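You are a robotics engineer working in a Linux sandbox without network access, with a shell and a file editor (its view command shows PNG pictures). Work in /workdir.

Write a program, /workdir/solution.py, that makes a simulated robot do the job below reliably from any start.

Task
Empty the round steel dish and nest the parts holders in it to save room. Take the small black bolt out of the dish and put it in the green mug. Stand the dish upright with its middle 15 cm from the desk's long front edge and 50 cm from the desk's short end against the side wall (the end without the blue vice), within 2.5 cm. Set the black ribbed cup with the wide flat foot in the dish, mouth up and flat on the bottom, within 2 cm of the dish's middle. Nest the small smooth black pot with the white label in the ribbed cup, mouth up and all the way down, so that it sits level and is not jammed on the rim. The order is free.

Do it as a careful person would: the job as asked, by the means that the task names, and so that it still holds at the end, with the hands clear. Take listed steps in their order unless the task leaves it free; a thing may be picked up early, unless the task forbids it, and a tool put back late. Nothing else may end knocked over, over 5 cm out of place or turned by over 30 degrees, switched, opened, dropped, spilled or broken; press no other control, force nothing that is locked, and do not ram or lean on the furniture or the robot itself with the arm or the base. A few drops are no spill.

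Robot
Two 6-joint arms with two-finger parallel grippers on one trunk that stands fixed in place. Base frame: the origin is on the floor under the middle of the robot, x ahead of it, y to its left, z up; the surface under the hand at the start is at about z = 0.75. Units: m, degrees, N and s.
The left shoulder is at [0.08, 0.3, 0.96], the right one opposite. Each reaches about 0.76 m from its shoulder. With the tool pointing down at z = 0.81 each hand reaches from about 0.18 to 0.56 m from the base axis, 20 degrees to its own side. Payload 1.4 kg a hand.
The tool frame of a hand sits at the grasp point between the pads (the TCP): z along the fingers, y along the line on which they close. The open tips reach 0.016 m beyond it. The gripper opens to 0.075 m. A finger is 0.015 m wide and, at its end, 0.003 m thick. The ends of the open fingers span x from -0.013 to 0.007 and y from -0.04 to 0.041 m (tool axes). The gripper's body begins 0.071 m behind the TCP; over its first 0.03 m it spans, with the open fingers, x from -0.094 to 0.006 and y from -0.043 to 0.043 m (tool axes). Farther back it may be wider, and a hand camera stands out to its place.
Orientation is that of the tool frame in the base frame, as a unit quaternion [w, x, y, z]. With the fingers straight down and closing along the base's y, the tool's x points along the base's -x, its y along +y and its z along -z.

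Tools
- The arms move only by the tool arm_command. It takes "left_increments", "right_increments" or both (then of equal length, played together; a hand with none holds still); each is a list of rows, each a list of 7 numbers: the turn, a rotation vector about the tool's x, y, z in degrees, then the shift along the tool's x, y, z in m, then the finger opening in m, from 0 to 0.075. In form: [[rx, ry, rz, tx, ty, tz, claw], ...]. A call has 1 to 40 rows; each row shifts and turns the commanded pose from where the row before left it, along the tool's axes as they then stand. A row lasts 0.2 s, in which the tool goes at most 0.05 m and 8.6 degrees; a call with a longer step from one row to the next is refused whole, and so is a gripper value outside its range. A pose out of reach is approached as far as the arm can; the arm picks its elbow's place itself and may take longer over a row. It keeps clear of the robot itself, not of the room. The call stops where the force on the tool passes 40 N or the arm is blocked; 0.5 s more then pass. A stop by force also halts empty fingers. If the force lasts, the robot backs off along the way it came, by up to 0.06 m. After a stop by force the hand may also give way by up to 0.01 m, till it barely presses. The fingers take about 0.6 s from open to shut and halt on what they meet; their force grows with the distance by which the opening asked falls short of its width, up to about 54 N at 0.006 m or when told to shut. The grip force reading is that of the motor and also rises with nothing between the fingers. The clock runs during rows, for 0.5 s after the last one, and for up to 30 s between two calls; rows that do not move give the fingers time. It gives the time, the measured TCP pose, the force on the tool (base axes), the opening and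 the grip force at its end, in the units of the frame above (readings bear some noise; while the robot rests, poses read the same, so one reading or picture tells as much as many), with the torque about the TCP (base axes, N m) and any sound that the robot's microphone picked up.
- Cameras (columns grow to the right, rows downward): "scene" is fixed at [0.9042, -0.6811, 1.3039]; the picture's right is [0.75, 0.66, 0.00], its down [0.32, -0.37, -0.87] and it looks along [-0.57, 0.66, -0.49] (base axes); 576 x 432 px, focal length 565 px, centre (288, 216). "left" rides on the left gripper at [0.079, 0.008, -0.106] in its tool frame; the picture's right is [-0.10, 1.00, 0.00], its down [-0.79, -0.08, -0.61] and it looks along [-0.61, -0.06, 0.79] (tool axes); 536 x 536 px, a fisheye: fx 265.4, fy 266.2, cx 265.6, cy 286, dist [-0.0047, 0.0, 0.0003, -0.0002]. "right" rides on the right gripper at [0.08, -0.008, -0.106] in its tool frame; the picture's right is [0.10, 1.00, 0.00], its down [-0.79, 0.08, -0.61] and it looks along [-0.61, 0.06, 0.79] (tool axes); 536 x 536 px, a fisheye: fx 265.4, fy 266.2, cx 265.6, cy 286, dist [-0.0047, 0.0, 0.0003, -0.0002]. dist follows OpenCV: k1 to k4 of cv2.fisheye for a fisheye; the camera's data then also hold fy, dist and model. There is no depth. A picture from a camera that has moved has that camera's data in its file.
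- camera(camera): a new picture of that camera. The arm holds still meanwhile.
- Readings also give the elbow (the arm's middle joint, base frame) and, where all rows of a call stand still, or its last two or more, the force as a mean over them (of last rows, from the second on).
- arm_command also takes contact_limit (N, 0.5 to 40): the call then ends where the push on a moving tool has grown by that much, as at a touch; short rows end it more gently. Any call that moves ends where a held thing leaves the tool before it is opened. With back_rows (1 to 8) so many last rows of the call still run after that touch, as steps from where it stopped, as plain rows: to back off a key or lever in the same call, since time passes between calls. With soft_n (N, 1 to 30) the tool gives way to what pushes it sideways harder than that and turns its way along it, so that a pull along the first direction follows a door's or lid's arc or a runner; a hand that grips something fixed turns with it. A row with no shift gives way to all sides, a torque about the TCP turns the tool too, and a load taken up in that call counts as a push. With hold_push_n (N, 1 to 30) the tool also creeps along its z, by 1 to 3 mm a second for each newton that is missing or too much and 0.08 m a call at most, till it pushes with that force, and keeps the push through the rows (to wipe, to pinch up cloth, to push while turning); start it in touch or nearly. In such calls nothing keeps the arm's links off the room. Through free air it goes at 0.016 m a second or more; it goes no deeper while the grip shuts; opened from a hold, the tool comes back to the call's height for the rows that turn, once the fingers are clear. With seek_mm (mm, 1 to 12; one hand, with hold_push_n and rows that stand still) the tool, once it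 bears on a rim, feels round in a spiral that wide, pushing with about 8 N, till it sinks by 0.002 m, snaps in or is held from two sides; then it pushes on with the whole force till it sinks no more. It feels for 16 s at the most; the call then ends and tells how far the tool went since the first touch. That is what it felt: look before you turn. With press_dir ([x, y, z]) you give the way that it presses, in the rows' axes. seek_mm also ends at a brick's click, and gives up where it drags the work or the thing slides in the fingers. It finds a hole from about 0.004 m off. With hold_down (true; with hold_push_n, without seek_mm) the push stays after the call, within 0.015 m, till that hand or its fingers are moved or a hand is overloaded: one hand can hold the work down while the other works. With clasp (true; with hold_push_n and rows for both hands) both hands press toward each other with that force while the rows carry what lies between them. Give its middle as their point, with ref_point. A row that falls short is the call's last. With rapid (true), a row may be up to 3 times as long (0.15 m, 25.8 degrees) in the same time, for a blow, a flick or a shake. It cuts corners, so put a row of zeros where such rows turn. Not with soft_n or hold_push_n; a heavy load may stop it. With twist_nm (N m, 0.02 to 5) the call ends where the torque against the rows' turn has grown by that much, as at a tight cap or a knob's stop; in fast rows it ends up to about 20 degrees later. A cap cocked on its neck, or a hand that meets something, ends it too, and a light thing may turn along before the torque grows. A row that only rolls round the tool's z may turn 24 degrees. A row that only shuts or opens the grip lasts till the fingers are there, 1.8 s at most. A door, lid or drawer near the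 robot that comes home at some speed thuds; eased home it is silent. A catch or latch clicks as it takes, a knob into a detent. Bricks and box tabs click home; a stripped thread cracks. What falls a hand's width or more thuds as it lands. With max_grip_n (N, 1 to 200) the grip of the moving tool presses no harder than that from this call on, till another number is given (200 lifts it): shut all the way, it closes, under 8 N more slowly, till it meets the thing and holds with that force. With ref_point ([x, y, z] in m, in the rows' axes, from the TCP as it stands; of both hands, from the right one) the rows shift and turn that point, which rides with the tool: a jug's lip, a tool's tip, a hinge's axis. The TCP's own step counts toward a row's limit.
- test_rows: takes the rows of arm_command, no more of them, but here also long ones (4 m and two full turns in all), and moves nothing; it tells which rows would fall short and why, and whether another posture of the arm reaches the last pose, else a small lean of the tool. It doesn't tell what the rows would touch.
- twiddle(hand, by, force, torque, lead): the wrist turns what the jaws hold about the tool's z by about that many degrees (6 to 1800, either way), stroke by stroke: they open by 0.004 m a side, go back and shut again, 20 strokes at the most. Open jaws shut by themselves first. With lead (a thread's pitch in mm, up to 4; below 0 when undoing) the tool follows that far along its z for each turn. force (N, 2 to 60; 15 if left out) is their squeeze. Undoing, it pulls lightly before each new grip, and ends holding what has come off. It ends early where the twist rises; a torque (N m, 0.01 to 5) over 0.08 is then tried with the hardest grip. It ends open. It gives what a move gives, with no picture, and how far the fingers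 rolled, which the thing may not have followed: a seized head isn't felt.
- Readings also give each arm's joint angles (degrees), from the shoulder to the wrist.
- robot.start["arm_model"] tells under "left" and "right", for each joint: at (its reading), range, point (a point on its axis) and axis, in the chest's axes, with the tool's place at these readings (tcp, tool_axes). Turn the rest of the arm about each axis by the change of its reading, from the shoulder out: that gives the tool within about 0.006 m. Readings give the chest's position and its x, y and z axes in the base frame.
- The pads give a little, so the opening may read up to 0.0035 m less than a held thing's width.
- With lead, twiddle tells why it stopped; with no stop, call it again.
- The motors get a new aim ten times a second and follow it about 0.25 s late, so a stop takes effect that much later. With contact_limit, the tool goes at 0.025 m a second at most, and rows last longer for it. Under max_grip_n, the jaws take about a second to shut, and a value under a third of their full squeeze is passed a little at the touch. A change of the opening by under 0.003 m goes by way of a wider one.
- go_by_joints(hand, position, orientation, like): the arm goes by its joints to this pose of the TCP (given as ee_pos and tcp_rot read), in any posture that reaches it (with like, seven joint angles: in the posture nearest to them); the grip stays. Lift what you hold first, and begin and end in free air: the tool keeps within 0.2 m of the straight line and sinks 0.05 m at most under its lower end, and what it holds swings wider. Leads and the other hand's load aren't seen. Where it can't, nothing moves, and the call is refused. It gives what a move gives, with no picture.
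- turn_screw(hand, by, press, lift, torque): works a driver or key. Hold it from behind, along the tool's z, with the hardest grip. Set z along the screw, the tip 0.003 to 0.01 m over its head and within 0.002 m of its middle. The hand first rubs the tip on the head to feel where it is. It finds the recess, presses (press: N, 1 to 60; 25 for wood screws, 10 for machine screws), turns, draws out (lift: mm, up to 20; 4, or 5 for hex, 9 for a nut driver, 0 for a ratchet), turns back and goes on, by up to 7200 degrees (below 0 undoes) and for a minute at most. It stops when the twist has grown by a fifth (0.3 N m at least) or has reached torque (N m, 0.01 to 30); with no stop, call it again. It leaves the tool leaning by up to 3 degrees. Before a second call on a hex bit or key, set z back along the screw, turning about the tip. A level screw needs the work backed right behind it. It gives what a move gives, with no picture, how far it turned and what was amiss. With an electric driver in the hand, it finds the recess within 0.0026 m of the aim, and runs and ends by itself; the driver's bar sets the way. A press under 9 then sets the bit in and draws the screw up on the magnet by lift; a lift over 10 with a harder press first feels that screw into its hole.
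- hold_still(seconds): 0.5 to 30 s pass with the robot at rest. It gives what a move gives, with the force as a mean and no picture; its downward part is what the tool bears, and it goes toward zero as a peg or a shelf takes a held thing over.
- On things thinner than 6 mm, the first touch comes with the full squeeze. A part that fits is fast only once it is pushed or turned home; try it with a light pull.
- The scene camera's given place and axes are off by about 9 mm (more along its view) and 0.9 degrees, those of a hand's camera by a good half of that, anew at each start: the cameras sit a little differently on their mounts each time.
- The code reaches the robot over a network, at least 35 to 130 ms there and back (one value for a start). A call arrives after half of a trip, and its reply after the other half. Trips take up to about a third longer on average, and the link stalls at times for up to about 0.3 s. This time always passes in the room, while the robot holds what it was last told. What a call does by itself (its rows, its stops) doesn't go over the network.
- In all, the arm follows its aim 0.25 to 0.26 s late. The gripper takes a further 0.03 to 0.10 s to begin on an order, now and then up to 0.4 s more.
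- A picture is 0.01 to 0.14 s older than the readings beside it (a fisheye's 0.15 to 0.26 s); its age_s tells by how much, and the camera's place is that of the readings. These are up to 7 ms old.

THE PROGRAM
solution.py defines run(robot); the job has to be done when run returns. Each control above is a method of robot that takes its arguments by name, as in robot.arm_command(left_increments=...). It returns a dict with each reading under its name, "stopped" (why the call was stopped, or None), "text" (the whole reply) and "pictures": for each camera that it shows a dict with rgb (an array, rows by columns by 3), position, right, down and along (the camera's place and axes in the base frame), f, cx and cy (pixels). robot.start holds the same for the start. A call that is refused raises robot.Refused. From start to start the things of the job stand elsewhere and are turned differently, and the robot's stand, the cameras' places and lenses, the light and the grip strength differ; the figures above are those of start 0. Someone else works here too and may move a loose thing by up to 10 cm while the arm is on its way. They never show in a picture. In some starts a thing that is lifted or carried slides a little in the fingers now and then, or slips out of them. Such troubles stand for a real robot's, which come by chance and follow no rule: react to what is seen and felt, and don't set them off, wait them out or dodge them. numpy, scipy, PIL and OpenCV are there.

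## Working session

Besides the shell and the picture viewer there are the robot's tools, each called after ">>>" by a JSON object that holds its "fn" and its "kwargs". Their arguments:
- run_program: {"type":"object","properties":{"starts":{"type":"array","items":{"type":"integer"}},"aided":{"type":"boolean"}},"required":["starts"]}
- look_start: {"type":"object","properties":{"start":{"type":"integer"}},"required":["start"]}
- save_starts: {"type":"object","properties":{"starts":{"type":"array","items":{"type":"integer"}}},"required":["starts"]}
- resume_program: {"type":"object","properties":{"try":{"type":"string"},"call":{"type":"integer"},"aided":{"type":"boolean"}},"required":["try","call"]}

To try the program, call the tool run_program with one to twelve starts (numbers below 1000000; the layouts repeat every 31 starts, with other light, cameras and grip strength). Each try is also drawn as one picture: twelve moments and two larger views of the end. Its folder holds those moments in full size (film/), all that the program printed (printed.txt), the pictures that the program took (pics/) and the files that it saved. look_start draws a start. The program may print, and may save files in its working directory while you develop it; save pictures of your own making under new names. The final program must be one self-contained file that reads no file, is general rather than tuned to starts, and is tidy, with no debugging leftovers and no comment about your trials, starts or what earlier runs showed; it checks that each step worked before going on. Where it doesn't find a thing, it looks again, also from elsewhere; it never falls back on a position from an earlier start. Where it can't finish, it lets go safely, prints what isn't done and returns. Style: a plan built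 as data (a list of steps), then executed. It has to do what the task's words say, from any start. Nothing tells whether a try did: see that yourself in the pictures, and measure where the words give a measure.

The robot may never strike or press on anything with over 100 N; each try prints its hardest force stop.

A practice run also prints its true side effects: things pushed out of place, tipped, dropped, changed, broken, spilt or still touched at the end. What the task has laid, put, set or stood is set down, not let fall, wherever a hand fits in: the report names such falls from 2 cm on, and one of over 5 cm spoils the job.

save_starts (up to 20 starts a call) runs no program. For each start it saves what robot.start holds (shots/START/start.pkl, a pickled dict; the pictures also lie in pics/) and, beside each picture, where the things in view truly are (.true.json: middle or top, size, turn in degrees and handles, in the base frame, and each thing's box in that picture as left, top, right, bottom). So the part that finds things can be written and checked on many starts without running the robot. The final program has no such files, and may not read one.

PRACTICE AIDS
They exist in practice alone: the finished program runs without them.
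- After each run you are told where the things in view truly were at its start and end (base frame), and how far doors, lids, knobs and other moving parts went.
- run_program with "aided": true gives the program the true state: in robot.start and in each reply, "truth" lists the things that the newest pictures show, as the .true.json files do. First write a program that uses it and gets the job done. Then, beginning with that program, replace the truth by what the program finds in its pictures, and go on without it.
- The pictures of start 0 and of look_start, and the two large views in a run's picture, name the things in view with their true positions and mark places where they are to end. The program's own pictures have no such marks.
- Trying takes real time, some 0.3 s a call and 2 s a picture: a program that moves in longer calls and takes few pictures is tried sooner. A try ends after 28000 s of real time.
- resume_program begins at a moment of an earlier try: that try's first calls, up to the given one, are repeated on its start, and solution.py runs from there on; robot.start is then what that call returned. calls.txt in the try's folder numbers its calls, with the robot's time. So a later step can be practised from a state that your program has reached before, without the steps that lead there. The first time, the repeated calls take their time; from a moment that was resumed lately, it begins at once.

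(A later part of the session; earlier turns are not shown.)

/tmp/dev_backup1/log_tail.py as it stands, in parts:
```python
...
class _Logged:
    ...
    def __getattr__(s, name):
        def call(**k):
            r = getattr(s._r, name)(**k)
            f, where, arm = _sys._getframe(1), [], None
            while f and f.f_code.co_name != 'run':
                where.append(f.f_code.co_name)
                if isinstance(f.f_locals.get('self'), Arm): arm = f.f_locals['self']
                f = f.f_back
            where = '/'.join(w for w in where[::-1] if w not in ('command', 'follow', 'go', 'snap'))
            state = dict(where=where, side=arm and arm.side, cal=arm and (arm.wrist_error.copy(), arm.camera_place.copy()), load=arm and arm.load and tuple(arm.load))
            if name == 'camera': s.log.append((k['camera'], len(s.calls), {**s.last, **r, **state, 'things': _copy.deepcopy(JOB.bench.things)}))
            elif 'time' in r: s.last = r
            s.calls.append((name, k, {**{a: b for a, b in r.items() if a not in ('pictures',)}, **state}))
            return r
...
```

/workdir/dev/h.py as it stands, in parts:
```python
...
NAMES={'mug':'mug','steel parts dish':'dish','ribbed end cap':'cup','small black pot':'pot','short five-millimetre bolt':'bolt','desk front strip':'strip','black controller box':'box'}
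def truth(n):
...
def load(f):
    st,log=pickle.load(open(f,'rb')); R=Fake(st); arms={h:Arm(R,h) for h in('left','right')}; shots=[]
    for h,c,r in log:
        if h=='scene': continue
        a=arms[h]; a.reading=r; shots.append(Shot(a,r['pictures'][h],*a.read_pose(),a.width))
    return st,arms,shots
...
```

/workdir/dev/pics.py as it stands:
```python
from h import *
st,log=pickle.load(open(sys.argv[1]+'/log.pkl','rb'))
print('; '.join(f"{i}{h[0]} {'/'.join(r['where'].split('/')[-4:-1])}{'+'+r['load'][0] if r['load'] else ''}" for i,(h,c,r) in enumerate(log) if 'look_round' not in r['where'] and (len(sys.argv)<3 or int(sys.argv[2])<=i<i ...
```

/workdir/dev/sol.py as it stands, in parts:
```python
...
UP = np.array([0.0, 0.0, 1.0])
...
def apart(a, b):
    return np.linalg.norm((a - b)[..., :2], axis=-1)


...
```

>>> {"fn": "run_program", "kwargs": {"starts": [15,16,17,18,19,21,22,23], "aided": true}}

```text
start 15: the program ran to its end; ended at 406 s after 382 calls; force stops 0; side effects: none; picture: runs/018_start15/film.png
truly, at the start (base frame, m): short five-millimetre bolt middle [0.56, -0.141, 0.767], turned -90.0 degrees; mug middle [0.486, -0.286, 0.797], turned -177.0 degrees; steel parts dish middle [0.56, -0.13, 0.771], turned -90.0 degrees; desk front strip top [0.545, -0.6, 0.75], turned -90.0 degrees; ribbed end cap middle [0.57, 0.341, 0.762], turned 116.0 degrees; small black pot middle [0.554, 0.191, 0.767], turned -61.0 degrees; medium eight-millimetre bolt middle [0.708, 0.173, 0.755], turned -80.0 degrees; long eight-millimetre bolt middle [0.701, 0.463, 0.755], turned -100.0 degrees; cross screwdriver middle [0.715, -0.55, 0.765], turned -82.0 degrees; vented controller lid middle [0.759, -0.122, 0.784], turned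 -61.0 degrees; short eight-millimetre bolt middle [0.766, 0.449, 0.755], turned -60.0 degrees; black controller box middle [0.766, -0.119, 0.766], turned -69.0 degrees
truly, at the end (base frame, m): mug middle [0.486, -0.286, 0.797], turned -177.0 degrees; steel parts dish middle [0.575, 0.029, 0.771], turned -66.0 degrees; desk front strip top [0.545, -0.6, 0.75], turned -90.0 degrees; ribbed end cap middle [0.581, 0.023, 0.776], turned 78.0 degrees; small black pot middle [0.581, 0.023, 0.789], turned -82.0 degrees
truly, parts that move: controller power button slides from 0 (shut) to 2 (open) mm: -0 at the start, -0 to -0 on the way, -0 at the end
bolt in dish 72
bolt right 1.5 [-80.  10.  10.] [ 0. 20.  0.]
bolt in dish 73
bolt in dish 51
bolt in mug 64
dish right 0.4 [ 60.  20. -22.] [ 80.  20. -22.]
set dish [-1.  1. 10.]
cup left 1.1 [ 0. 35.  0.] [-30.  35.   0.]
Setback while trying to set the ribbed cup in the dish: the cup is not where it was
cup left 1.1 [ 0. 35.  0.] [-30.  35.   0.]
gauge [-1. -0.  0.]
gauge [ 1. -1. -1.]
set cup [ 4. -2.  3.]
pot left 1.1 [-10.  40.   0.] [-30.  40.   0.]
gauge [-2.  1.  2.]
gauge [ 0. -1. -1.]
rim [ 8. -2. 17.]
rim [ 5. -3.  6.]
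set pot [ 5. -3.  6.]
Setback while trying to nest the pot in the cup: the pot was not seen from close by
pot left 2.4 [-10.  40.   0.] [-10.  40.   0.]
gauge []
gauge []
gauge []
rim [ 3. -2. -4.]
set pot [ 3. -2. -4.]
Setback while trying to nest the pot in the cup: the pot was not seen from close by
All done.

start 16: the program ran to its end; ended at 255 s after 236 calls; force stops 0; side effects: none; picture: runs/018_start16/film.png
truly, at the start (base frame, m): short five-millimetre bolt middle [0.51, -0.091, 0.767], turned -90.0 degrees; mug middle [0.523, -0.277, 0.797], turned 33.0 degrees; steel parts dish middle [0.51, -0.08, 0.771], turned -90.0 degrees; desk front strip top [0.495, -0.55, 0.75], turned -90.0 degrees; ribbed end cap middle [0.586, 0.383, 0.762], turned 5.0 degrees; small black pot middle [0.546, 0.27, 0.767], turned 146.0 degrees; cross screwdriver middle [0.665, -0.5, 0.765], turned -82.0 degrees; vented controller lid middle [0.709, -0.072, 0.784], turned -61.0 degrees; black controller box middle [0.716, -0.069, 0.766], turned -69.0 degrees; yellow bolt middle [0.665, -0.64, 0.768], turned -78.0 degrees; yellow nut middle [0.665, -0.64, 0.764], turned -78.0 degrees
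truly, at the end (base frame, m): mug middle [0.523, -0.277, 0.797], turned 33.0 degrees; steel parts dish middle [0.518, 0.095, 0.771], turned -72.0 degrees; desk front strip top [0.495, -0.55, 0.75], turned -90.0 degrees; ribbed end cap middle [0.52, 0.094, 0.776], turned -28.0 degrees; small black pot middle [0.52, 0.094, 0.785], turned 127.0 degrees
truly, parts that move: controller power button slides from 0 (shut) to 2 (open) mm: -0 at the start, -0 to -0 on the way, -0 at the end
bolt in dish 55
bolt right 0.5 [90. 15. -5.] [ 0. 20.  0.]
bolt in dish 35
bolt in dish 37
bolt in mug 43
dish left 0.3 [-80.  20.  22.] [-60.  20.  22.]
set dish [ 1. -0. -7.]
cup left 0.4 [10. 25.  0.] [-20.  25.   0.]
gauge [-0. -0.  0.]
gauge [-0. -1.  0.]
set cup [ 1. -1. -0.]
pot left 0.1 [ 0. 20.  0.] [-20.  20.   0.]
gauge [-1. -0.  0.]
gauge [ 0. -0. -0.]
rim [ 2. -2. 17.]
rim [ 0. -0.  2.]
set pot [ 0. -0.  2.]
All done.

start 17: the program ran to its end; ended at 247 s after 241 calls; force stops 0; side effects: none; picture: runs/018_start17/film.png
truly, at the start (base frame, m): short five-millimetre bolt middle [0.46, -0.041, 0.767], turned -90.0 degrees; mug middle [0.438, -0.275, 0.797], turned -68.0 degrees; steel parts dish middle [0.46, -0.03, 0.771], turned -90.0 degrees; desk front strip top [0.445, -0.5, 0.75], turned -90.0 degrees; ribbed end cap middle [0.554, 0.367, 0.762], turned 69.0 degrees; small black pot middle [0.421, 0.398, 0.767], turned 94.0 degrees; medium eight-millimetre bolt middle [0.608, 0.273, 0.755], turned -80.0 degrees; cross screwdriver middle [0.615, -0.45, 0.765], turned -82.0 degrees; long eight-millimetre bolt middle [0.601, 0.563, 0.755], turned -100.0 degrees; yellow bolt middle [0.615, -0.59, 0.768], turned -78.0 degrees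; yellow nut middle [0.615, -0.59, 0.764], turned -78.0 degrees; short eight-millimetre bolt middle [0.666, 0.549, 0.755], turned -60.0 degrees; black controller box cord middle [0.767, 0.228, 0.764]; vented controller lid middle [0.659, -0.022, 0.784], turned -61.0 degrees; long six-millimetre bolt middle [0.745, 0.163, 0.754], turned 110.0 degrees; black controller box middle [0.666, -0.019, 0.766], turned -69.0 degrees
truly, at the end (base frame, m): mug middle [0.438, -0.275, 0.797], turned -68.0 degrees; steel parts dish middle [0.474, 0.145, 0.771], turned -67.0 degrees; desk front strip top [0.445, -0.5, 0.75], turned -90.0 degrees; ribbed end cap middle [0.48, 0.142, 0.776], turned 33.0 degrees; small black pot middle [0.48, 0.142, 0.788], turned 54.0 degrees; medium eight-millimetre bolt middle [0.608, 0.273, 0.755], turned -80.0 degrees
truly, parts that move: controller power button slides from 0 (shut) to 2 (open) mm: -0 at the start, -0 to -0 on the way, -0 at the end
bolt in dish 53
bolt right 0.3 [90. 10. -5.] [10. 20.  0.]
bolt in dish 32
bolt in dish 26
bolt in mug 47
dish left 0.1 [-30.  20. -22.] [-10.  20. -22.]
set dish [ 3. -1.  3.]
cup left 0.1 [10. 15.  0.] [-20.  15.   0.]
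Setback while trying to set the ribbed cup in the dish: the cup is not where it was
cup left 1.7 [20. 30.  0.] [-20.  30.   0.]
gauge [ 0. -0.  2.]
gauge [ 1. -1. -1.]
set cup [ 5. -1.  1.]
pot left 0.0 [20. 15.  0.] [-20.  15.   0.]
gauge [ 0.  0. -0.]
gauge [ 1. -0. -0.]
rim [ 0. -1.  2.]
set pot [ 0. -1.  2.]
All done.

start 18: the program ran to its end; ended at 296 s after 242 calls; force stops 0; side effects: none; picture: runs/018_start18/film.png
truly, at the start (base frame, m): short five-millimetre bolt middle [0.56, -0.091, 0.767], turned -90.0 degrees; mug middle [0.508, -0.38, 0.797], turned 177.0 degrees; steel parts dish middle [0.56, -0.08, 0.771], turned -90.0 degrees; desk front strip top [0.545, -0.55, 0.75], turned -90.0 degrees; ribbed end cap middle [0.565, 0.335, 0.762], turned 57.0 degrees; small black pot middle [0.45, 0.335, 0.767], turned 17.0 degrees; cross screwdriver middle [0.715, -0.5, 0.765], turned -82.0 degrees; vented controller lid middle [0.759, -0.072, 0.784], turned -61.0 degrees; black controller box middle [0.766, -0.069, 0.766], turned -69.0 degrees
truly, at the end (base frame, m): mug middle [0.508, -0.38, 0.797], turned 177.0 degrees; steel parts dish middle [0.576, 0.098, 0.771], turned -74.0 degrees; desk front strip top [0.545, -0.55, 0.75], turned -90.0 degrees; ribbed end cap middle [0.582, 0.095, 0.776], turned 28.0 degrees; small black pot middle [0.582, 0.095, 0.79], turned -14.0 degrees
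truly, parts that move: controller power button slides from 0 (shut) to 2 (open) mm: -0 at the start, -0 to -0 on the way, -0 at the end
Setback while trying to survey the desk: the dish was not seen
bolt in dish 62
bolt right 2.2 [ 80.  20. -10.] [-10.  20.   0.]
bolt in dish 39
bolt in dish 43
bolt in mug 44
dish left 0.4 [ 20.  20. -22.] [ 30.  20. -22.]
set dish [ 4. -2.  4.]
cup left 0.9 [10. 30.  0.] [-20.  30.   0.]
gauge [-2. -0.  0.]
gauge [ 0. -0. -0.]
set cup [ 3. -1.  0.]
pot left 0.5 [10. 30.  0.] [-20.  30.   0.]
gauge [-2. -0.  1.]
gauge [ 2. -1. -0.]
rim [ 5. -2.  5.]
set pot [ 5. -2.  5.]
All done.

start 19: the program ran to its end; ended at 229 s after 219 calls; force stops 0; side effects: none; picture: runs/018_start19/film.png
truly, at the start (base frame, m): short five-millimetre bolt middle [0.51, -0.091, 0.767], turned -90.0 degrees; mug middle [0.518, -0.294, 0.797], turned 177.0 degrees; steel parts dish middle [0.51, -0.08, 0.771], turned -90.0 degrees; desk front strip top [0.495, -0.55, 0.75], turned -90.0 degrees; ribbed end cap middle [0.521, 0.356, 0.762], turned -169.0 degrees; small black pot middle [0.41, 0.325, 0.767], turned 56.0 degrees; medium eight-millimetre bolt middle [0.658, 0.223, 0.755], turned -80.0 degrees; cross screwdriver middle [0.665, -0.5, 0.765], turned -82.0 degrees; long eight-millimetre bolt middle [0.651, 0.513, 0.755], turned -100.0 degrees; short eight-millimetre bolt middle [0.716, 0.499, 0.755], turned -60.0 degrees; vented controller lid middle [0.709, -0.072, 0.784], turned -61.0 degrees; black controller box middle [0.716, -0.069, 0.766], turned -69.0 degrees; yellow bolt middle [0.665, -0.64, 0.768], turned -78.0 degrees; yellow nut middle [0.665, -0.64, 0.764], turned -78.0 degrees
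truly, at the end (base frame, m): mug middle [0.518, -0.294, 0.797], turned 177.0 degrees; steel parts dish middle [0.523, 0.1, 0.771], turned -70.0 degrees; desk front strip top [0.495, -0.55, 0.75], turned -90.0 degrees; ribbed end cap middle [0.528, 0.095, 0.776], turned 159.0 degrees; small black pot middle [0.528, 0.095, 0.787], turned 27.0 degrees
truly, parts that move: controller power button slides from 0 (shut) to 2 (open) mm: -0 at the start, -0 to -0 on the way, -0 at the end
bolt in dish 60
bolt right 0.4 [90. 10. -5.] [ 0. 20.  0.]
bolt in dish 30
bolt in dish 26
bolt in mug 38
dish left 0.3 [-80.  20.  22.] [-60.  20.  22.]
set dish [ 3. -2.  5.]
cup left 0.2 [10. 20.  0.] [-20.  20.   0.]
gauge [ 0.  0. -0.]
gauge [-0.  0.  0.]
set cup [ 2. -1.  2.]
pot left 0.2 [10. 20.  0.] [-20.  20.   0.]
gauge [-2.  0. -2.]
gauge [ 0. -0.  0.]
rim [ 2. -2.  2.]
set pot [ 2. -2.  2.]
All done.

start 21: the program ran to its end; ended at 337 s after 296 calls; force stops 0; side effects: none; picture: runs/018_start21/film.png
truly, at the start (base frame, m): short five-millimetre bolt middle [0.51, -0.141, 0.767], turned -90.0 degrees; mug middle [0.486, -0.264, 0.797], turned -6.0 degrees; steel parts dish middle [0.51, -0.13, 0.771], turned -90.0 degrees; desk front strip top [0.495, -0.6, 0.75], turned -90.0 degrees; ribbed end cap middle [0.6, 0.338, 0.762], turned -79.0 degrees; small black pot middle [0.418, 0.191, 0.767], turned -68.0 degrees; vented controller lid middle [0.709, -0.122, 0.784], turned -61.0 degrees; cross screwdriver middle [0.665, -0.55, 0.765], turned -82.0 degrees; black controller box middle [0.716, -0.119, 0.766], turned -69.0 degrees
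truly, at the end (base frame, m): mug middle [0.486, -0.264, 0.797], turned -6.0 degrees; steel parts dish middle [0.513, 0.051, 0.771], turned -71.0 degrees; desk front strip top [0.495, -0.6, 0.75], turned -90.0 degrees; ribbed end cap middle [0.514, 0.05, 0.776], turned -106.0 degrees; small black pot middle [0.514, 0.05, 0.786], turned -78.0 degrees
truly, parts that move: controller power button slides from 0 (shut) to 2 (open) mm: -0 at the start, -0 to -0 on the way, -0 at the end
bolt in dish 54
bolt right 0.9 [90.  0. -5.] [10. 20.  0.]
bolt in dish 48
bolt in dish 36
bolt in mug 35
dish right 0.3 [ 50.  20. -22.] [ 70.  20. -22.]
set dish [ 1.  3. -4.]
cup left 0.4 [ 0. 25.  0.] [-30.  25.   0.]
gauge [ 0. -0.  0.]
gauge [ 0. -0. -0.]
Setback while trying to set the ribbed cup in the dish: the cup did not come to stand where it should
cup left 0.0 [ 0. 25.  0.] [ 0. 25.  0.]
set cup [ 5.  1. -1.]
cup left 0.7 [40. 25.  0.] [10. 25.  0.]
gauge [-1. -1.  1.]
gauge [ 0. -0. -0.]
set cup [ 2. -3. -1.]
pot left 0.7 [10. 25.  0.] [ 0. 25.  0.]
gauge [-1. -0. -0.]
gauge [ 1.  0. -0.]
rim [ 2. -2.  1.]
set pot [ 2. -2.  1.]
All done.

start 22: the program ran to its end; ended at 244 s after 231 calls; force stops 0; side effects: none; picture: runs/018_start22/film.png
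truly, at the start (base frame, m): short five-millimetre bolt middle [0.46, -0.141, 0.767], turned -90.0 degrees; mug middle [0.489, -0.408, 0.797], turned -134.0 degrees; steel parts dish middle [0.46, -0.13, 0.771], turned -90.0 degrees; desk front strip top [0.445, -0.6, 0.75], turned -90.0 degrees; ribbed end cap middle [0.52, 0.344, 0.762], turned 79.0 degrees; small black pot middle [0.398, 0.28, 0.767], turned 78.0 degrees; medium eight-millimetre bolt middle [0.608, 0.173, 0.755], turned -80.0 degrees; long eight-millimetre bolt middle [0.601, 0.463, 0.755], turned -100.0 degrees; vented controller lid middle [0.659, -0.122, 0.784], turned -61.0 degrees; short eight-millimetre bolt middle [0.666, 0.449, 0.755], turned -60.0 degrees; controller power button middle [0.628, -0.09, 0.768], slid to -0.0 (shut 0.0, open 0.002); black controller box middle [0.666, -0.119, 0.766], turned -69.0 degrees; cross screwdriver middle [0.615, -0.55, 0.765], turned -82.0 degrees; chalk stub middle [0.719, 0.488, 0.755], turned -66.0 degrees; chalk stick middle [0.751, 0.478, 0.755], turned -80.0 degrees; black controller box cord middle [0.767, 0.128, 0.764]
truly, at the end (base frame, m): mug middle [0.488, -0.408, 0.797], turned -135.0 degrees; steel parts dish middle [0.47, 0.044, 0.771], turned -69.0 degrees; desk front strip top [0.445, -0.6, 0.75], turned -90.0 degrees; ribbed end cap middle [0.471, 0.045, 0.776], turned 39.0 degrees; small black pot middle [0.471, 0.045, 0.789], turned 47.0 degrees; medium eight-millimetre bolt middle [0.608, 0.173, 0.755], turned -80.0 degrees
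truly, parts that move: controller power button slides from 0 (shut) to 2 (open) mm: -0 at the start, -0 to -0 on the way, -0 at the end
bolt in dish 31
bolt right 0.0 [100.   0.   0.] [-10.  20.   0.]
bolt in dish 26
bolt in dish 20
bolt in mug 50
dish right 0.2 [ 40.  20. -22.] [ 60.  20. -22.]
set dish [ 0. -0.  4.]
cup left 0.1 [10. 15.  0.] [-30.  15.   0.]
gauge [ 1.  0. -0.]
gauge [-0. -0.  0.]
set cup [-0. -0.  0.]
pot left 0.1 [ 0. 20.  0.] [-30.  20.   0.]
Setback while trying to nest the pot in the cup: the pot is not where it was
pot left 0.1 [ 0. 20.  0.] [-30.  20.   0.]
gauge [-1.  0.  0.]
gauge [ 1. -0. -1.]
rim [ 1. -1.  4.]
set pot [ 1. -1.  4.]
All done.

start 23: the program ran to its end; ended at 241 s after 223 calls; force stops 0; side effects: none; picture: runs/018_start23/film.png
truly, at the start (base frame, m): short five-millimetre bolt middle [0.51, -0.141, 0.767], turned -90.0 degrees; mug middle [0.504, -0.457, 0.797], turned -168.0 degrees; steel parts dish middle [0.51, -0.13, 0.771], turned -90.0 degrees; desk front strip top [0.495, -0.6, 0.75], turned -90.0 degrees; ribbed end cap middle [0.569, 0.266, 0.762], turned -114.0 degrees; small black pot middle [0.466, 0.309, 0.767], turned -52.0 degrees; medium eight-millimetre bolt middle [0.658, 0.173, 0.755], turned -80.0 degrees; long eight-millimetre bolt middle [0.651, 0.463, 0.755], turned -100.0 degrees; vented controller lid middle [0.709, -0.122, 0.784], turned -61.0 degrees; short eight-millimetre bolt middle [0.716, 0.449, 0.755], turned -60.0 degrees; cross screwdriver middle [0.665, -0.55, 0.765], turned -82.0 degrees; black controller box middle [0.716, -0.119, 0.766], turned -69.0 degrees; chalk stub middle [0.769, 0.488, 0.755], turned -66.0 degrees
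truly, at the end (base frame, m): mug middle [0.504, -0.457, 0.797], turned -169.0 degrees; steel parts dish middle [0.521, 0.047, 0.771], turned -65.0 degrees; desk front strip top [0.495, -0.6, 0.75], turned -90.0 degrees; ribbed end cap middle [0.526, 0.047, 0.776], turned -145.0 degrees; small black pot middle [0.526, 0.047, 0.79], turned -83.0 degrees
truly, parts that move: controller power button slides from 0 (shut) to 2 (open) mm: -0 at the start, -0 to -0 on the way, -0 at the end
bolt in dish 46
bolt right 0.2 [90.  5. -5.] [-20.  20.   0.]
bolt in dish 26
bolt in dish 23
bolt in mug 44
dish right 0.3 [ 50.  20. -22.] [ 70.  20. -22.]
set dish [0. 0. 5.]
cup left 0.4 [ 0. 25.  0.] [-30.  25.   0.]
gauge [-0.  0. -0.]
gauge [ 0. -0. -0.]
set cup [3. 0. 2.]
pot left 0.2 [ 0. 25.  0.] [-30.  25.   0.]
gauge [0. 0. 0.]
gauge [ 1. -0.  1.]
rim [ 3. -1.  6.]
set pot [ 3. -1.  6.]
All done.
```

```bash
cd /workdir && cat >> dev/log_tail.py <<'EOF'
_print = print
def print(*a):
    s = ' '.join(map(str, a))
    open('trace.txt', 'a').write(s + '\n')
    if s[0].isupper(): _print(s.replace('Setback while trying to ', '')[:150])
EOF
sed -i "s/'things': _copy.deepcopy(JOB.bench.things)}/'things': _copy.deepcopy(JOB.bench.things), 'spot': JOB.bench.spot}/" dev/log_tail.py
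cat > dev/ev.py <<'EOF'
# summary of aided runs: end errors and unexplained moves
from h import *
for run in sys.argv[1:]:
    n=int(run.split('start')[1]); G=truth(n); st,log=pickle.load(open(run+'/log.pkl','rb')); last={}; ev=[]
    for i,(h,c,r) in enumerate(log):
        for t in r.get('truth',[]):
            k=NAMES.get(t['name'])
            if k in('bolt','mug','dish','cup','pot'):
                p=np.array(t['centre'])
                if k in last and apart(p,last[k][0])>0.012 and not (r['load'] and r['load'][0]==k) and not any(w in r['where'] for w in('set_down','drop_in')) and not (k=='bolt' and i<15 and p[2]<.762):
                    ev.append(f"{i}:{k} {np.round((p-last[k][0])*1000).astype(int).tolist()} t{t['tilt']}")
                last[k]=(p,t['tilt'])
    d=last['dish'][0]-G['goal']; f=lambda v:np.round([v@G['inward']*1000,v@np.cross(UP,G['inward'])*1000]).astype(int).tolist()
    sp=f(log[-1][2]['spot']-G['goal']) if 'spot' in log[-1][2] else None
    print(run[5:],'dish',f(d),'spot',sp,'cup %.0f'%(apart(last['cup'][0],last['dish'][0])*1000),'pot %.0f z%.0f t%d'%(apart(last['cup'][0],last['pot'][0])*1000,(last['pot'][0][2]-.781)*1000,last['pot'][1]),'bolt %.0f z%.0f'%(apart(last['bolt'][0],last['mug'][0])*1000,last['bolt'][0][2]*1000),'|','; '.join(ev))
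EOF
python3 dev/ev.py runs/017_* runs/018_*; python3 dev/pics.py runs/018_start15 13 45; python3 dev/pics.py runs/018_start21 16 24
```

```text
017_start12 dish [0, 4] spot None cup 0 pot 0 z6 t1 bolt 20 z760 | 
017_start13 dish [-2, -6] spot None cup 4 pot 0 z4 t0 bolt 21 z760 | 18:cup [-6, 57, 0] t0
017_start14 dish [-5, 0] spot None cup 12 pot 0 z8 t1 bolt 20 z760 | 
017_start3 dish [-4, 0] spot None cup 14 pot 0 z7 t2 bolt 15 z760 | 
017_start4 dish [-2, -5] spot None cup 1 pot 0 z10 t1 bolt 3 z760 | 23:dish [84, 64, 0] t0
017_start5 dish [-2, -5] spot None cup 7 pot 0 z4 t0 bolt 15 z760 | 
018_start15 dish [5, -21] spot None cup 8 pot 0 z8 t4 bolt 18 z760 | 18:cup [-19, -49, 0] t0
018_start16 dish [-2, -5] spot None cup 2 pot 0 z4 t0 bolt 17 z760 | 
018_start17 dish [4, -5] spot None cup 7 pot 0 z7 t1 bolt 18 z760 | 18:cup [41, 74, 0] t0
018_start18 dish [6, -2] spot None cup 7 pot 0 z9 t2 bolt 21 z760 | 
018_start19 dish [3, 0] spot None cup 7 pot 0 z6 t1 bolt 27 z760 | 
018_start21 dish [-7, 1] spot None cup 1 pot 0 z5 t1 bolt 18 z760 | 
018_start22 dish [0, -6] spot None cup 1 pot 0 z8 t1 bolt 19 z760 | 23:pot [52, -21, 0] t0
018_start23 dish [1, -3] spot None cup 5 pot 0 z9 t3 bolt 15 z760 | 
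13r attempt/find_bolt; 14r take/approach/sight; 15r take/approach/sight; 16r play/set_down/sight; 17l take/approach/sight; 18l take/approach/sight; 19l take/approach/sight; 20l take/approach/sight; 21l bring/play/take+cup; 22l set_down/approach/sight+cup; 23l play/set_down/sight; 24l take/approach/sight; 25l take/approach/sight; 26l bring/play/take+pot; 27l set_down/approach/sight+pot; 28l play/set_down/sight; 29l play/set_down/sight; 30r play/set_down/sight; 38l take/approach/sight; 39l take/approach/sight; 40l bring/play/take+pot; 41l set_down/approach/sight+pot; 42l set_down/approach/sight+pot; 43l play/set_down/sight; 44l play/set_down/sight
16r play/set_down/sight; 17l take/approach/sight; 18l take/approach/sight; 19l bring/play/take+cup; 20l set_down/approach/sight+cup; 21l play/set_down/sight
```

```bash
cd /workdir && ls dev runs && cat dev/build.sh && wc -l dev/p*.py dev/log_tail.py && cat dev/p1_head.py dev/p2_arm.py
```

```text
dev:
base.py
build.sh
calls.py
ev.py
exp.py
h.py
jt.py
jt2.py
log_tail.py
m1.png
m2.png
manh.py
mont.py
p1_head.py
p2_arm.py
p3_vision.py
p4_survey.py
p5_bench.py
p6_job.py
pics.py
pnp.py
pnp0.py
shape.py
shape2.py
shape3.py
show.py
sol.py
summ.py
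summ2.py
t1.py
t10.py
t11.py
t12.py
t13.py
t14.py
t15.py
t16.py
t17.py
t18.py
t19.py
t2.py
t20.py
t21.py
t22.py
t3.py
t4.py
t5.py
t6.py
t7.py
t8.py
t9.py
tips.py
tr.py
vis.py

runs:
003_start4
004_start0
005_start0
005_start1
005_start2
006_start0
006_start1
006_start2
007_start1
008_start10
008_start20
008_start3
008_start4
008_start6
008_start8
009_start0
010_start0
010_start3
011_start0
011_start3
012_start11
012_start3
012_start4
012_start5
012_start7
012_start9
013_start9
014_start9
015_start9
016_start9
017_start12
017_start13
017_start14
017_start3
017_start4
017_start5
018_start15
018_start16
018_start17
018_start18
018_start19
018_start21
018_start22
018_start23
#!/bin/bash
cd /workdir/dev; cat p[1-9]_*.py > sol.py; cat sol.py log_tail.py > ../solution.py
  103 dev/p1_head.py
  156 dev/p2_arm.py
  253 dev/p3_vision.py
  117 dev/p4_survey.py
  309 dev/p5_bench.py
  344 dev/p6_job.py
    3 dev/pics.py
   35 dev/pnp.py
    9 dev/pnp0.py
   36 dev/log_tail.py
 1365 total
"""Put the bolt in the mug, stand the dish on its spot, and nest the ribbed cup and the pot in it.

The hands first survey the desk and calibrate themselves on their own fingertips and on the room's
straight lines. Every grasp and every set-down is then aimed from close by with the hand's camera.

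Lengths are in m. A "stance" is a tool orientation (yaw, lean, cant) in degrees: the tool points down,
its camera looks along the yaw, the fingers lean outward by lean, and their closing line tilts by cant.
"""
from collections import Counter, namedtuple
from copy import copy
from itertools import product

import cv2
import numpy as np
from scipy.ndimage import gaussian_filter1d, maximum_filter1d
from scipy.optimize import least_squares
from scipy.signal import fftconvolve, find_peaks
from scipy.spatial.transform import Rotation

DESK = 0.75
FROM_FRONT, FROM_END = 0.15, 0.50
FLOORS = {"mug": 0.007, "dish": 0.013, "cup": 0.003}  # how high a thing's inner floor lies above its foot
DISH_SLANT = 22
UP = np.array([0.0, 0.0, 1.0])

OPEN = 0.075
SPREAD = {"bolt": 0.026, "dish": 0.034, "cup": OPEN, "pot": OPEN}  # the fingers' opening before they take a thing
WIDTHS = {"bolt": (0.001, 0.012), "dish": (0.0005, 0.012), "cup": (0.050, 0.062), "pot": (0.044, 0.062)}  # and when they hold it
BACKLASH = 0.016  # how far the command runs ahead before a hand turns back
TIP = np.array([0.006, 0.0, 0.016])  # the fingers' leading corner, in tool axes
# A finger's cross-sections: tool z, tool x of its far edge, thickness at the near and at the far edge.
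FINGER = [(0.016, -0.007, 0.003, 0.003), (-0.012, -0.031, 0.012, 0.006), (-0.040, -0.060, 0.028, 0.012),
          (-0.055, -0.094, 0.036, 0.02), (-0.070, -0.094, 0.036, 0.036)]
SHELF = np.array([[-0.09, -0.425, 0.80], [0.155, 0.425, 0.86]])  # the part of the trunk that bears the arms


class Setback(Exception):
    """A step did not work out this time."""


class Moved(Setback):
    """A thing has been moved since the hand set out for it."""


def turn(vector):
    return Rotation.from_rotvec(vector).as_matrix()


def unit(v):
    return v / np.linalg.norm(v, axis=-1, keepdims=True)


def heading(degrees):
    a = np.radians(degrees)
    return np.stack([np.cos(a), np.sin(a), 0 * a], -1)


def bearing(v):
    return np.degrees(np.arctan2(v[..., 1], v[..., 0]))


def wrap(degrees):
    return (degrees + 180) % 360 - 180


def apart(a, b):
    return np.linalg.norm((a - b)[..., :2], axis=-1)


def axes_of(stance):
    yaw, lean, cant = np.reshape(stance, (-1, 3)).T
    return Rotation.from_euler("ZXY", np.c_[yaw, cant, 180 - lean], degrees=True).as_matrix().reshape(*np.shape(stance), 3)


def stance_of(axes):
    yaw, cant, pitch = Rotation.from_matrix(axes).as_euler("ZXY", degrees=True)
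    return np.array([yaw, wrap(180 - pitch), cant])


def picture_axes(picture):
    return Rotation.from_matrix(np.stack([picture["right"], picture["down"], picture["along"]], 1)).as_matrix()


def box_corners(xs, ys, zs):
    return np.array([[x, y, z] for x in xs for y in ys for z in zs], float)


def finger_sections(opening, side):
    return [np.array([[x, side * (opening / 2 + t), z] for x, t in ((0.007, 0), (0.007, near), (far, thin), (far, 0))])
            for z, far, near, thin in FINGER]


def hand_points(opening):
    """Points all over the hand, its camera and its wrist, from the fingertips' leading corner, in tool axes."""
    parts = [box_corners(np.linspace(-0.094, 0.007, 5), np.linspace(-0.07, 0.07, 6), (-0.06, -0.1)),
             box_corners((-0.12, -0.06, 0.0), (-0.04, 0, 0.04), (-0.13, -0.2)),
             box_corners((0.03, 0.06, 0.085, 0.102), (-0.027, 0, 0.027), (-0.088, -0.125))]
    for side in (-1, 1):
        sections = finger_sections(opening, side)
        parts += [np.linspace(a, b, 3, endpoint=False).reshape(-1, 3) for a, b in zip(sections, sections[1:])]
    return np.vstack(parts) - TIP


class Arm:
    """One arm. Its poses are those of the fingertips' leading corner, with the wrist's errors taken out."""

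    def __init__(self, robot, side):
        self.robot, self.side, self.reading = robot, side, robot.start
        self.opening = OPEN
        self.load = None
        self.sense = 0  # whether it last crept up (1) or down (-1)
        self.wrist_error = np.zeros(3)
        tcp, axes = self.read_pose()
        picture = robot.start["pictures"][side]
        self.camera_place = (picture["position"] - tcp) @ axes
        self.camera_axes = axes.T @ picture_axes(picture)

        model = robot.start["arm_model"][side]
        point, roll_axis = np.array(model["point"]), np.array(model["axis"][6])
        wrist = point[6] + roll_axis * ((point[5] - point[6]) @ roll_axis)
        self.wrist = np.array(model["tool_axes"]) @ (wrist - model["tcp"])
        self.base = np.array([*point[0, :2], point[1, 2]]) + robot.start["chest position"]
        self.links = [apart(point[1], point[0]), *np.linalg.norm([point[3] - point[1], point[4] - point[3], wrist - point[4]], axis=1)]

    def read_pose(self):
        w, x, y, z = self.reading[self.side + "_tcp_rot"]
        return np.array(self.reading[self.side + "_ee_pos"]), Rotation.from_quat([x, y, z, w]).as_matrix()

    def wrist_axes(self, tcp, axes):
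        """The three wrist joints' axes, as rows."""
        pitch = heading(bearing(tcp + axes @ self.wrist - self.base) + 90)
        return np.array([pitch, unit(np.cross(pitch, axes[:, 2])), axes[:, 2]])

    def true_axes(self, tcp, axes, direction=1):
        return turn(direction * self.wrist_error @ self.wrist_axes(tcp, axes)) @ axes

    def pose(self):
        tcp, axes = self.read_pose()
        axes = self.true_axes(tcp, axes)
        return tcp + axes @ TIP, axes

    @property
    def tip(self):
        return self.pose()[0]

    @property
    def stance(self):
        return stance_of(self.pose()[1])

    @property
    def width(self):
        return self.reading[self.side + "_width"]

    @property
    def holds(self):
        """Whether the fingers are still shut on what they took."""
        return self.load is not None and WIDTHS[self.load.name][0] < self.width < WIDTHS[self.load.name][1]

    def load_foot(self):
        tip, axes = self.pose()
        return tip + axes @ self.load.foot

    def load_points(self):
        """Points all over the load, as hand_points gives them."""
        return self.load.foot + self.load.body

    def strain(self, tips, axes):
        """How near these poses take the joints to their ends: 0 is easy, 1 is the most that will do."""
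        offset, upper, fore, hand = self.links
        wrist = tips + axes @ (self.wrist - TIP) - self.base
        ahead = heading(bearing(wrist))
        across = np.cross(UP, ahead)
        x, z = axes[..., 0], axes[..., 2]
        down = unit(z - across * (z * across).sum(-1, keepdims=True))
        joint = wrist - hand * down - offset * ahead
        span = np.linalg.norm(joint, axis=-1)
        bend = np.arccos(np.clip((span ** 2 - upper ** 2 - fore ** 2) / (2 * upper * fore), -1, 1))
        shoulder = np.arctan2((joint * ahead).sum(-1), joint[..., 2]) - np.arcsin(fore * np.sin(bend) / span)
        pitch = wrap(np.degrees(np.arctan2((down * ahead).sum(-1), down[..., 2]) - shoulder - bend)) - 14
        level = np.cross(across, down)
        roll = np.degrees(np.arctan2((np.cross(level, x) * z).sum(-1), (level * x).sum(-1)))
        terms = [(span - (upper + fore - 0.045)) / 0.04, (np.degrees(bend) - 135) / 20, (abs(pitch) - 76) / 10,
                 (abs(roll) - 90) / 22, (abs(bearing(wrist)) - 110) / 25]
        return np.maximum(np.max(terms, 0), 0)

    def command(self, rows, **options):
        for i in range(0, len(rows), 40):
            self.reading = self.robot.arm_command(**{self.side + "_increments": rows[i:i + 40]}, **options)
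            if self.reading["stopped"]:
                return False
        return True

    def follow(self, path, step=0.04, **options):
        """Goes through (tip, stance) waypoints; False if the robot stopped on the way."""
        tcp, axes = self.read_pose()
        rows = []
        for tip, stance in path:
            goal_axes = axes_of(stance)
            goal = tip - goal_axes @ TIP
            spin = Rotation.from_matrix(axes.T @ self.true_axes(goal, goal_axes, -1)).as_rotvec()
            count = int(max(np.linalg.norm(goal - tcp) / step, np.degrees(np.linalg.norm(spin)) / 8)) + 1
            for _ in range(count):
                rows.append([float(v) for v in (*np.degrees(spin) / count, *(goal - tcp) @ axes / count, self.opening)])
                axes = axes @ turn(spin / count)
            tcp = goal
        return self.command(rows, **options)

    def go(self, path, step=0.04, sense=0):
        self.sense = sense
        if not self.follow(path, step):
            raise Setback(f"the {self.side} arm was stopped: {self.reading['stopped']}")

    def settle(self, tip, stance, within=0.005):
        """Goes straight to a pose and takes up what the soft joints leave short."""
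        for _ in range(3):
            if np.linalg.norm(self.tip - tip) > within:
                self.go([(tip, stance)], 0.02)

    def creep(self, tip, stance, step=0.01, way=UP, press=0.011):
        """Goes up or down a line to a pose in short steps, each of which steers back onto the line.

        False if the hand comes to bear on something first. That shows in its command running ahead of it
        by more than `press`; the hand then eases off till it barely presses.
        """
        sign = np.sign(tip[2] - self.tip[2])
        lag, slack = np.zeros(6), 0 if sign == self.sense else BACKLASH
        while (left := sign * (tip[2] - self.tip[2])) > 0.001:
            asked = min(step, left + 0.001)
            goal = tip - sign * (left - asked) * way
            self.go([(goal, stance)], sense=sign)
            lag += np.r_[goal - self.tip, wrap(stance - self.stance)]
            if sign * (goal[2] - self.tip[2]) < 0.3 * asked:
                lag, slack = np.zeros(6), 0
            if sign * lag[2] > press + slack:
                lag[:2] *= 0.6
                self.go([(self.tip - lag[:3] + sign * (slack + 0.003) * UP, self.stance - lag[3:])], sense=sign)
                return False
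        return True

    def touch_down(self, tip, stance, beyond=0.015):
        """Goes down until it bears on something, which is expected at this pose; False if it has met nothing."""
        near = tip + UP * min(0.014, self.tip[2] - tip[2])
        return not (self.creep(near, stance) and self.creep(tip - UP * beyond, stance, 0.005))

    def grip(self, opening, rows=2, **options):
        self.opening = opening
        self.command([[0, 0, 0, 0, 0, 0, opening]] * rows, **options)

    def snap(self):
        """A picture with the readings that belong to it."""
        picture = self.robot.camera(camera=self.side)["pictures"][self.side]
        return Shot(self, picture, *self.read_pose(), self.width)


Shot = namedtuple("Shot", "arm picture tcp axes opening")
# A held thing: its foot from the fingertips and points on it from its foot (both in tool axes), and what lies in it.
Load = namedtuple("Load", "name foot body contents stance")
```

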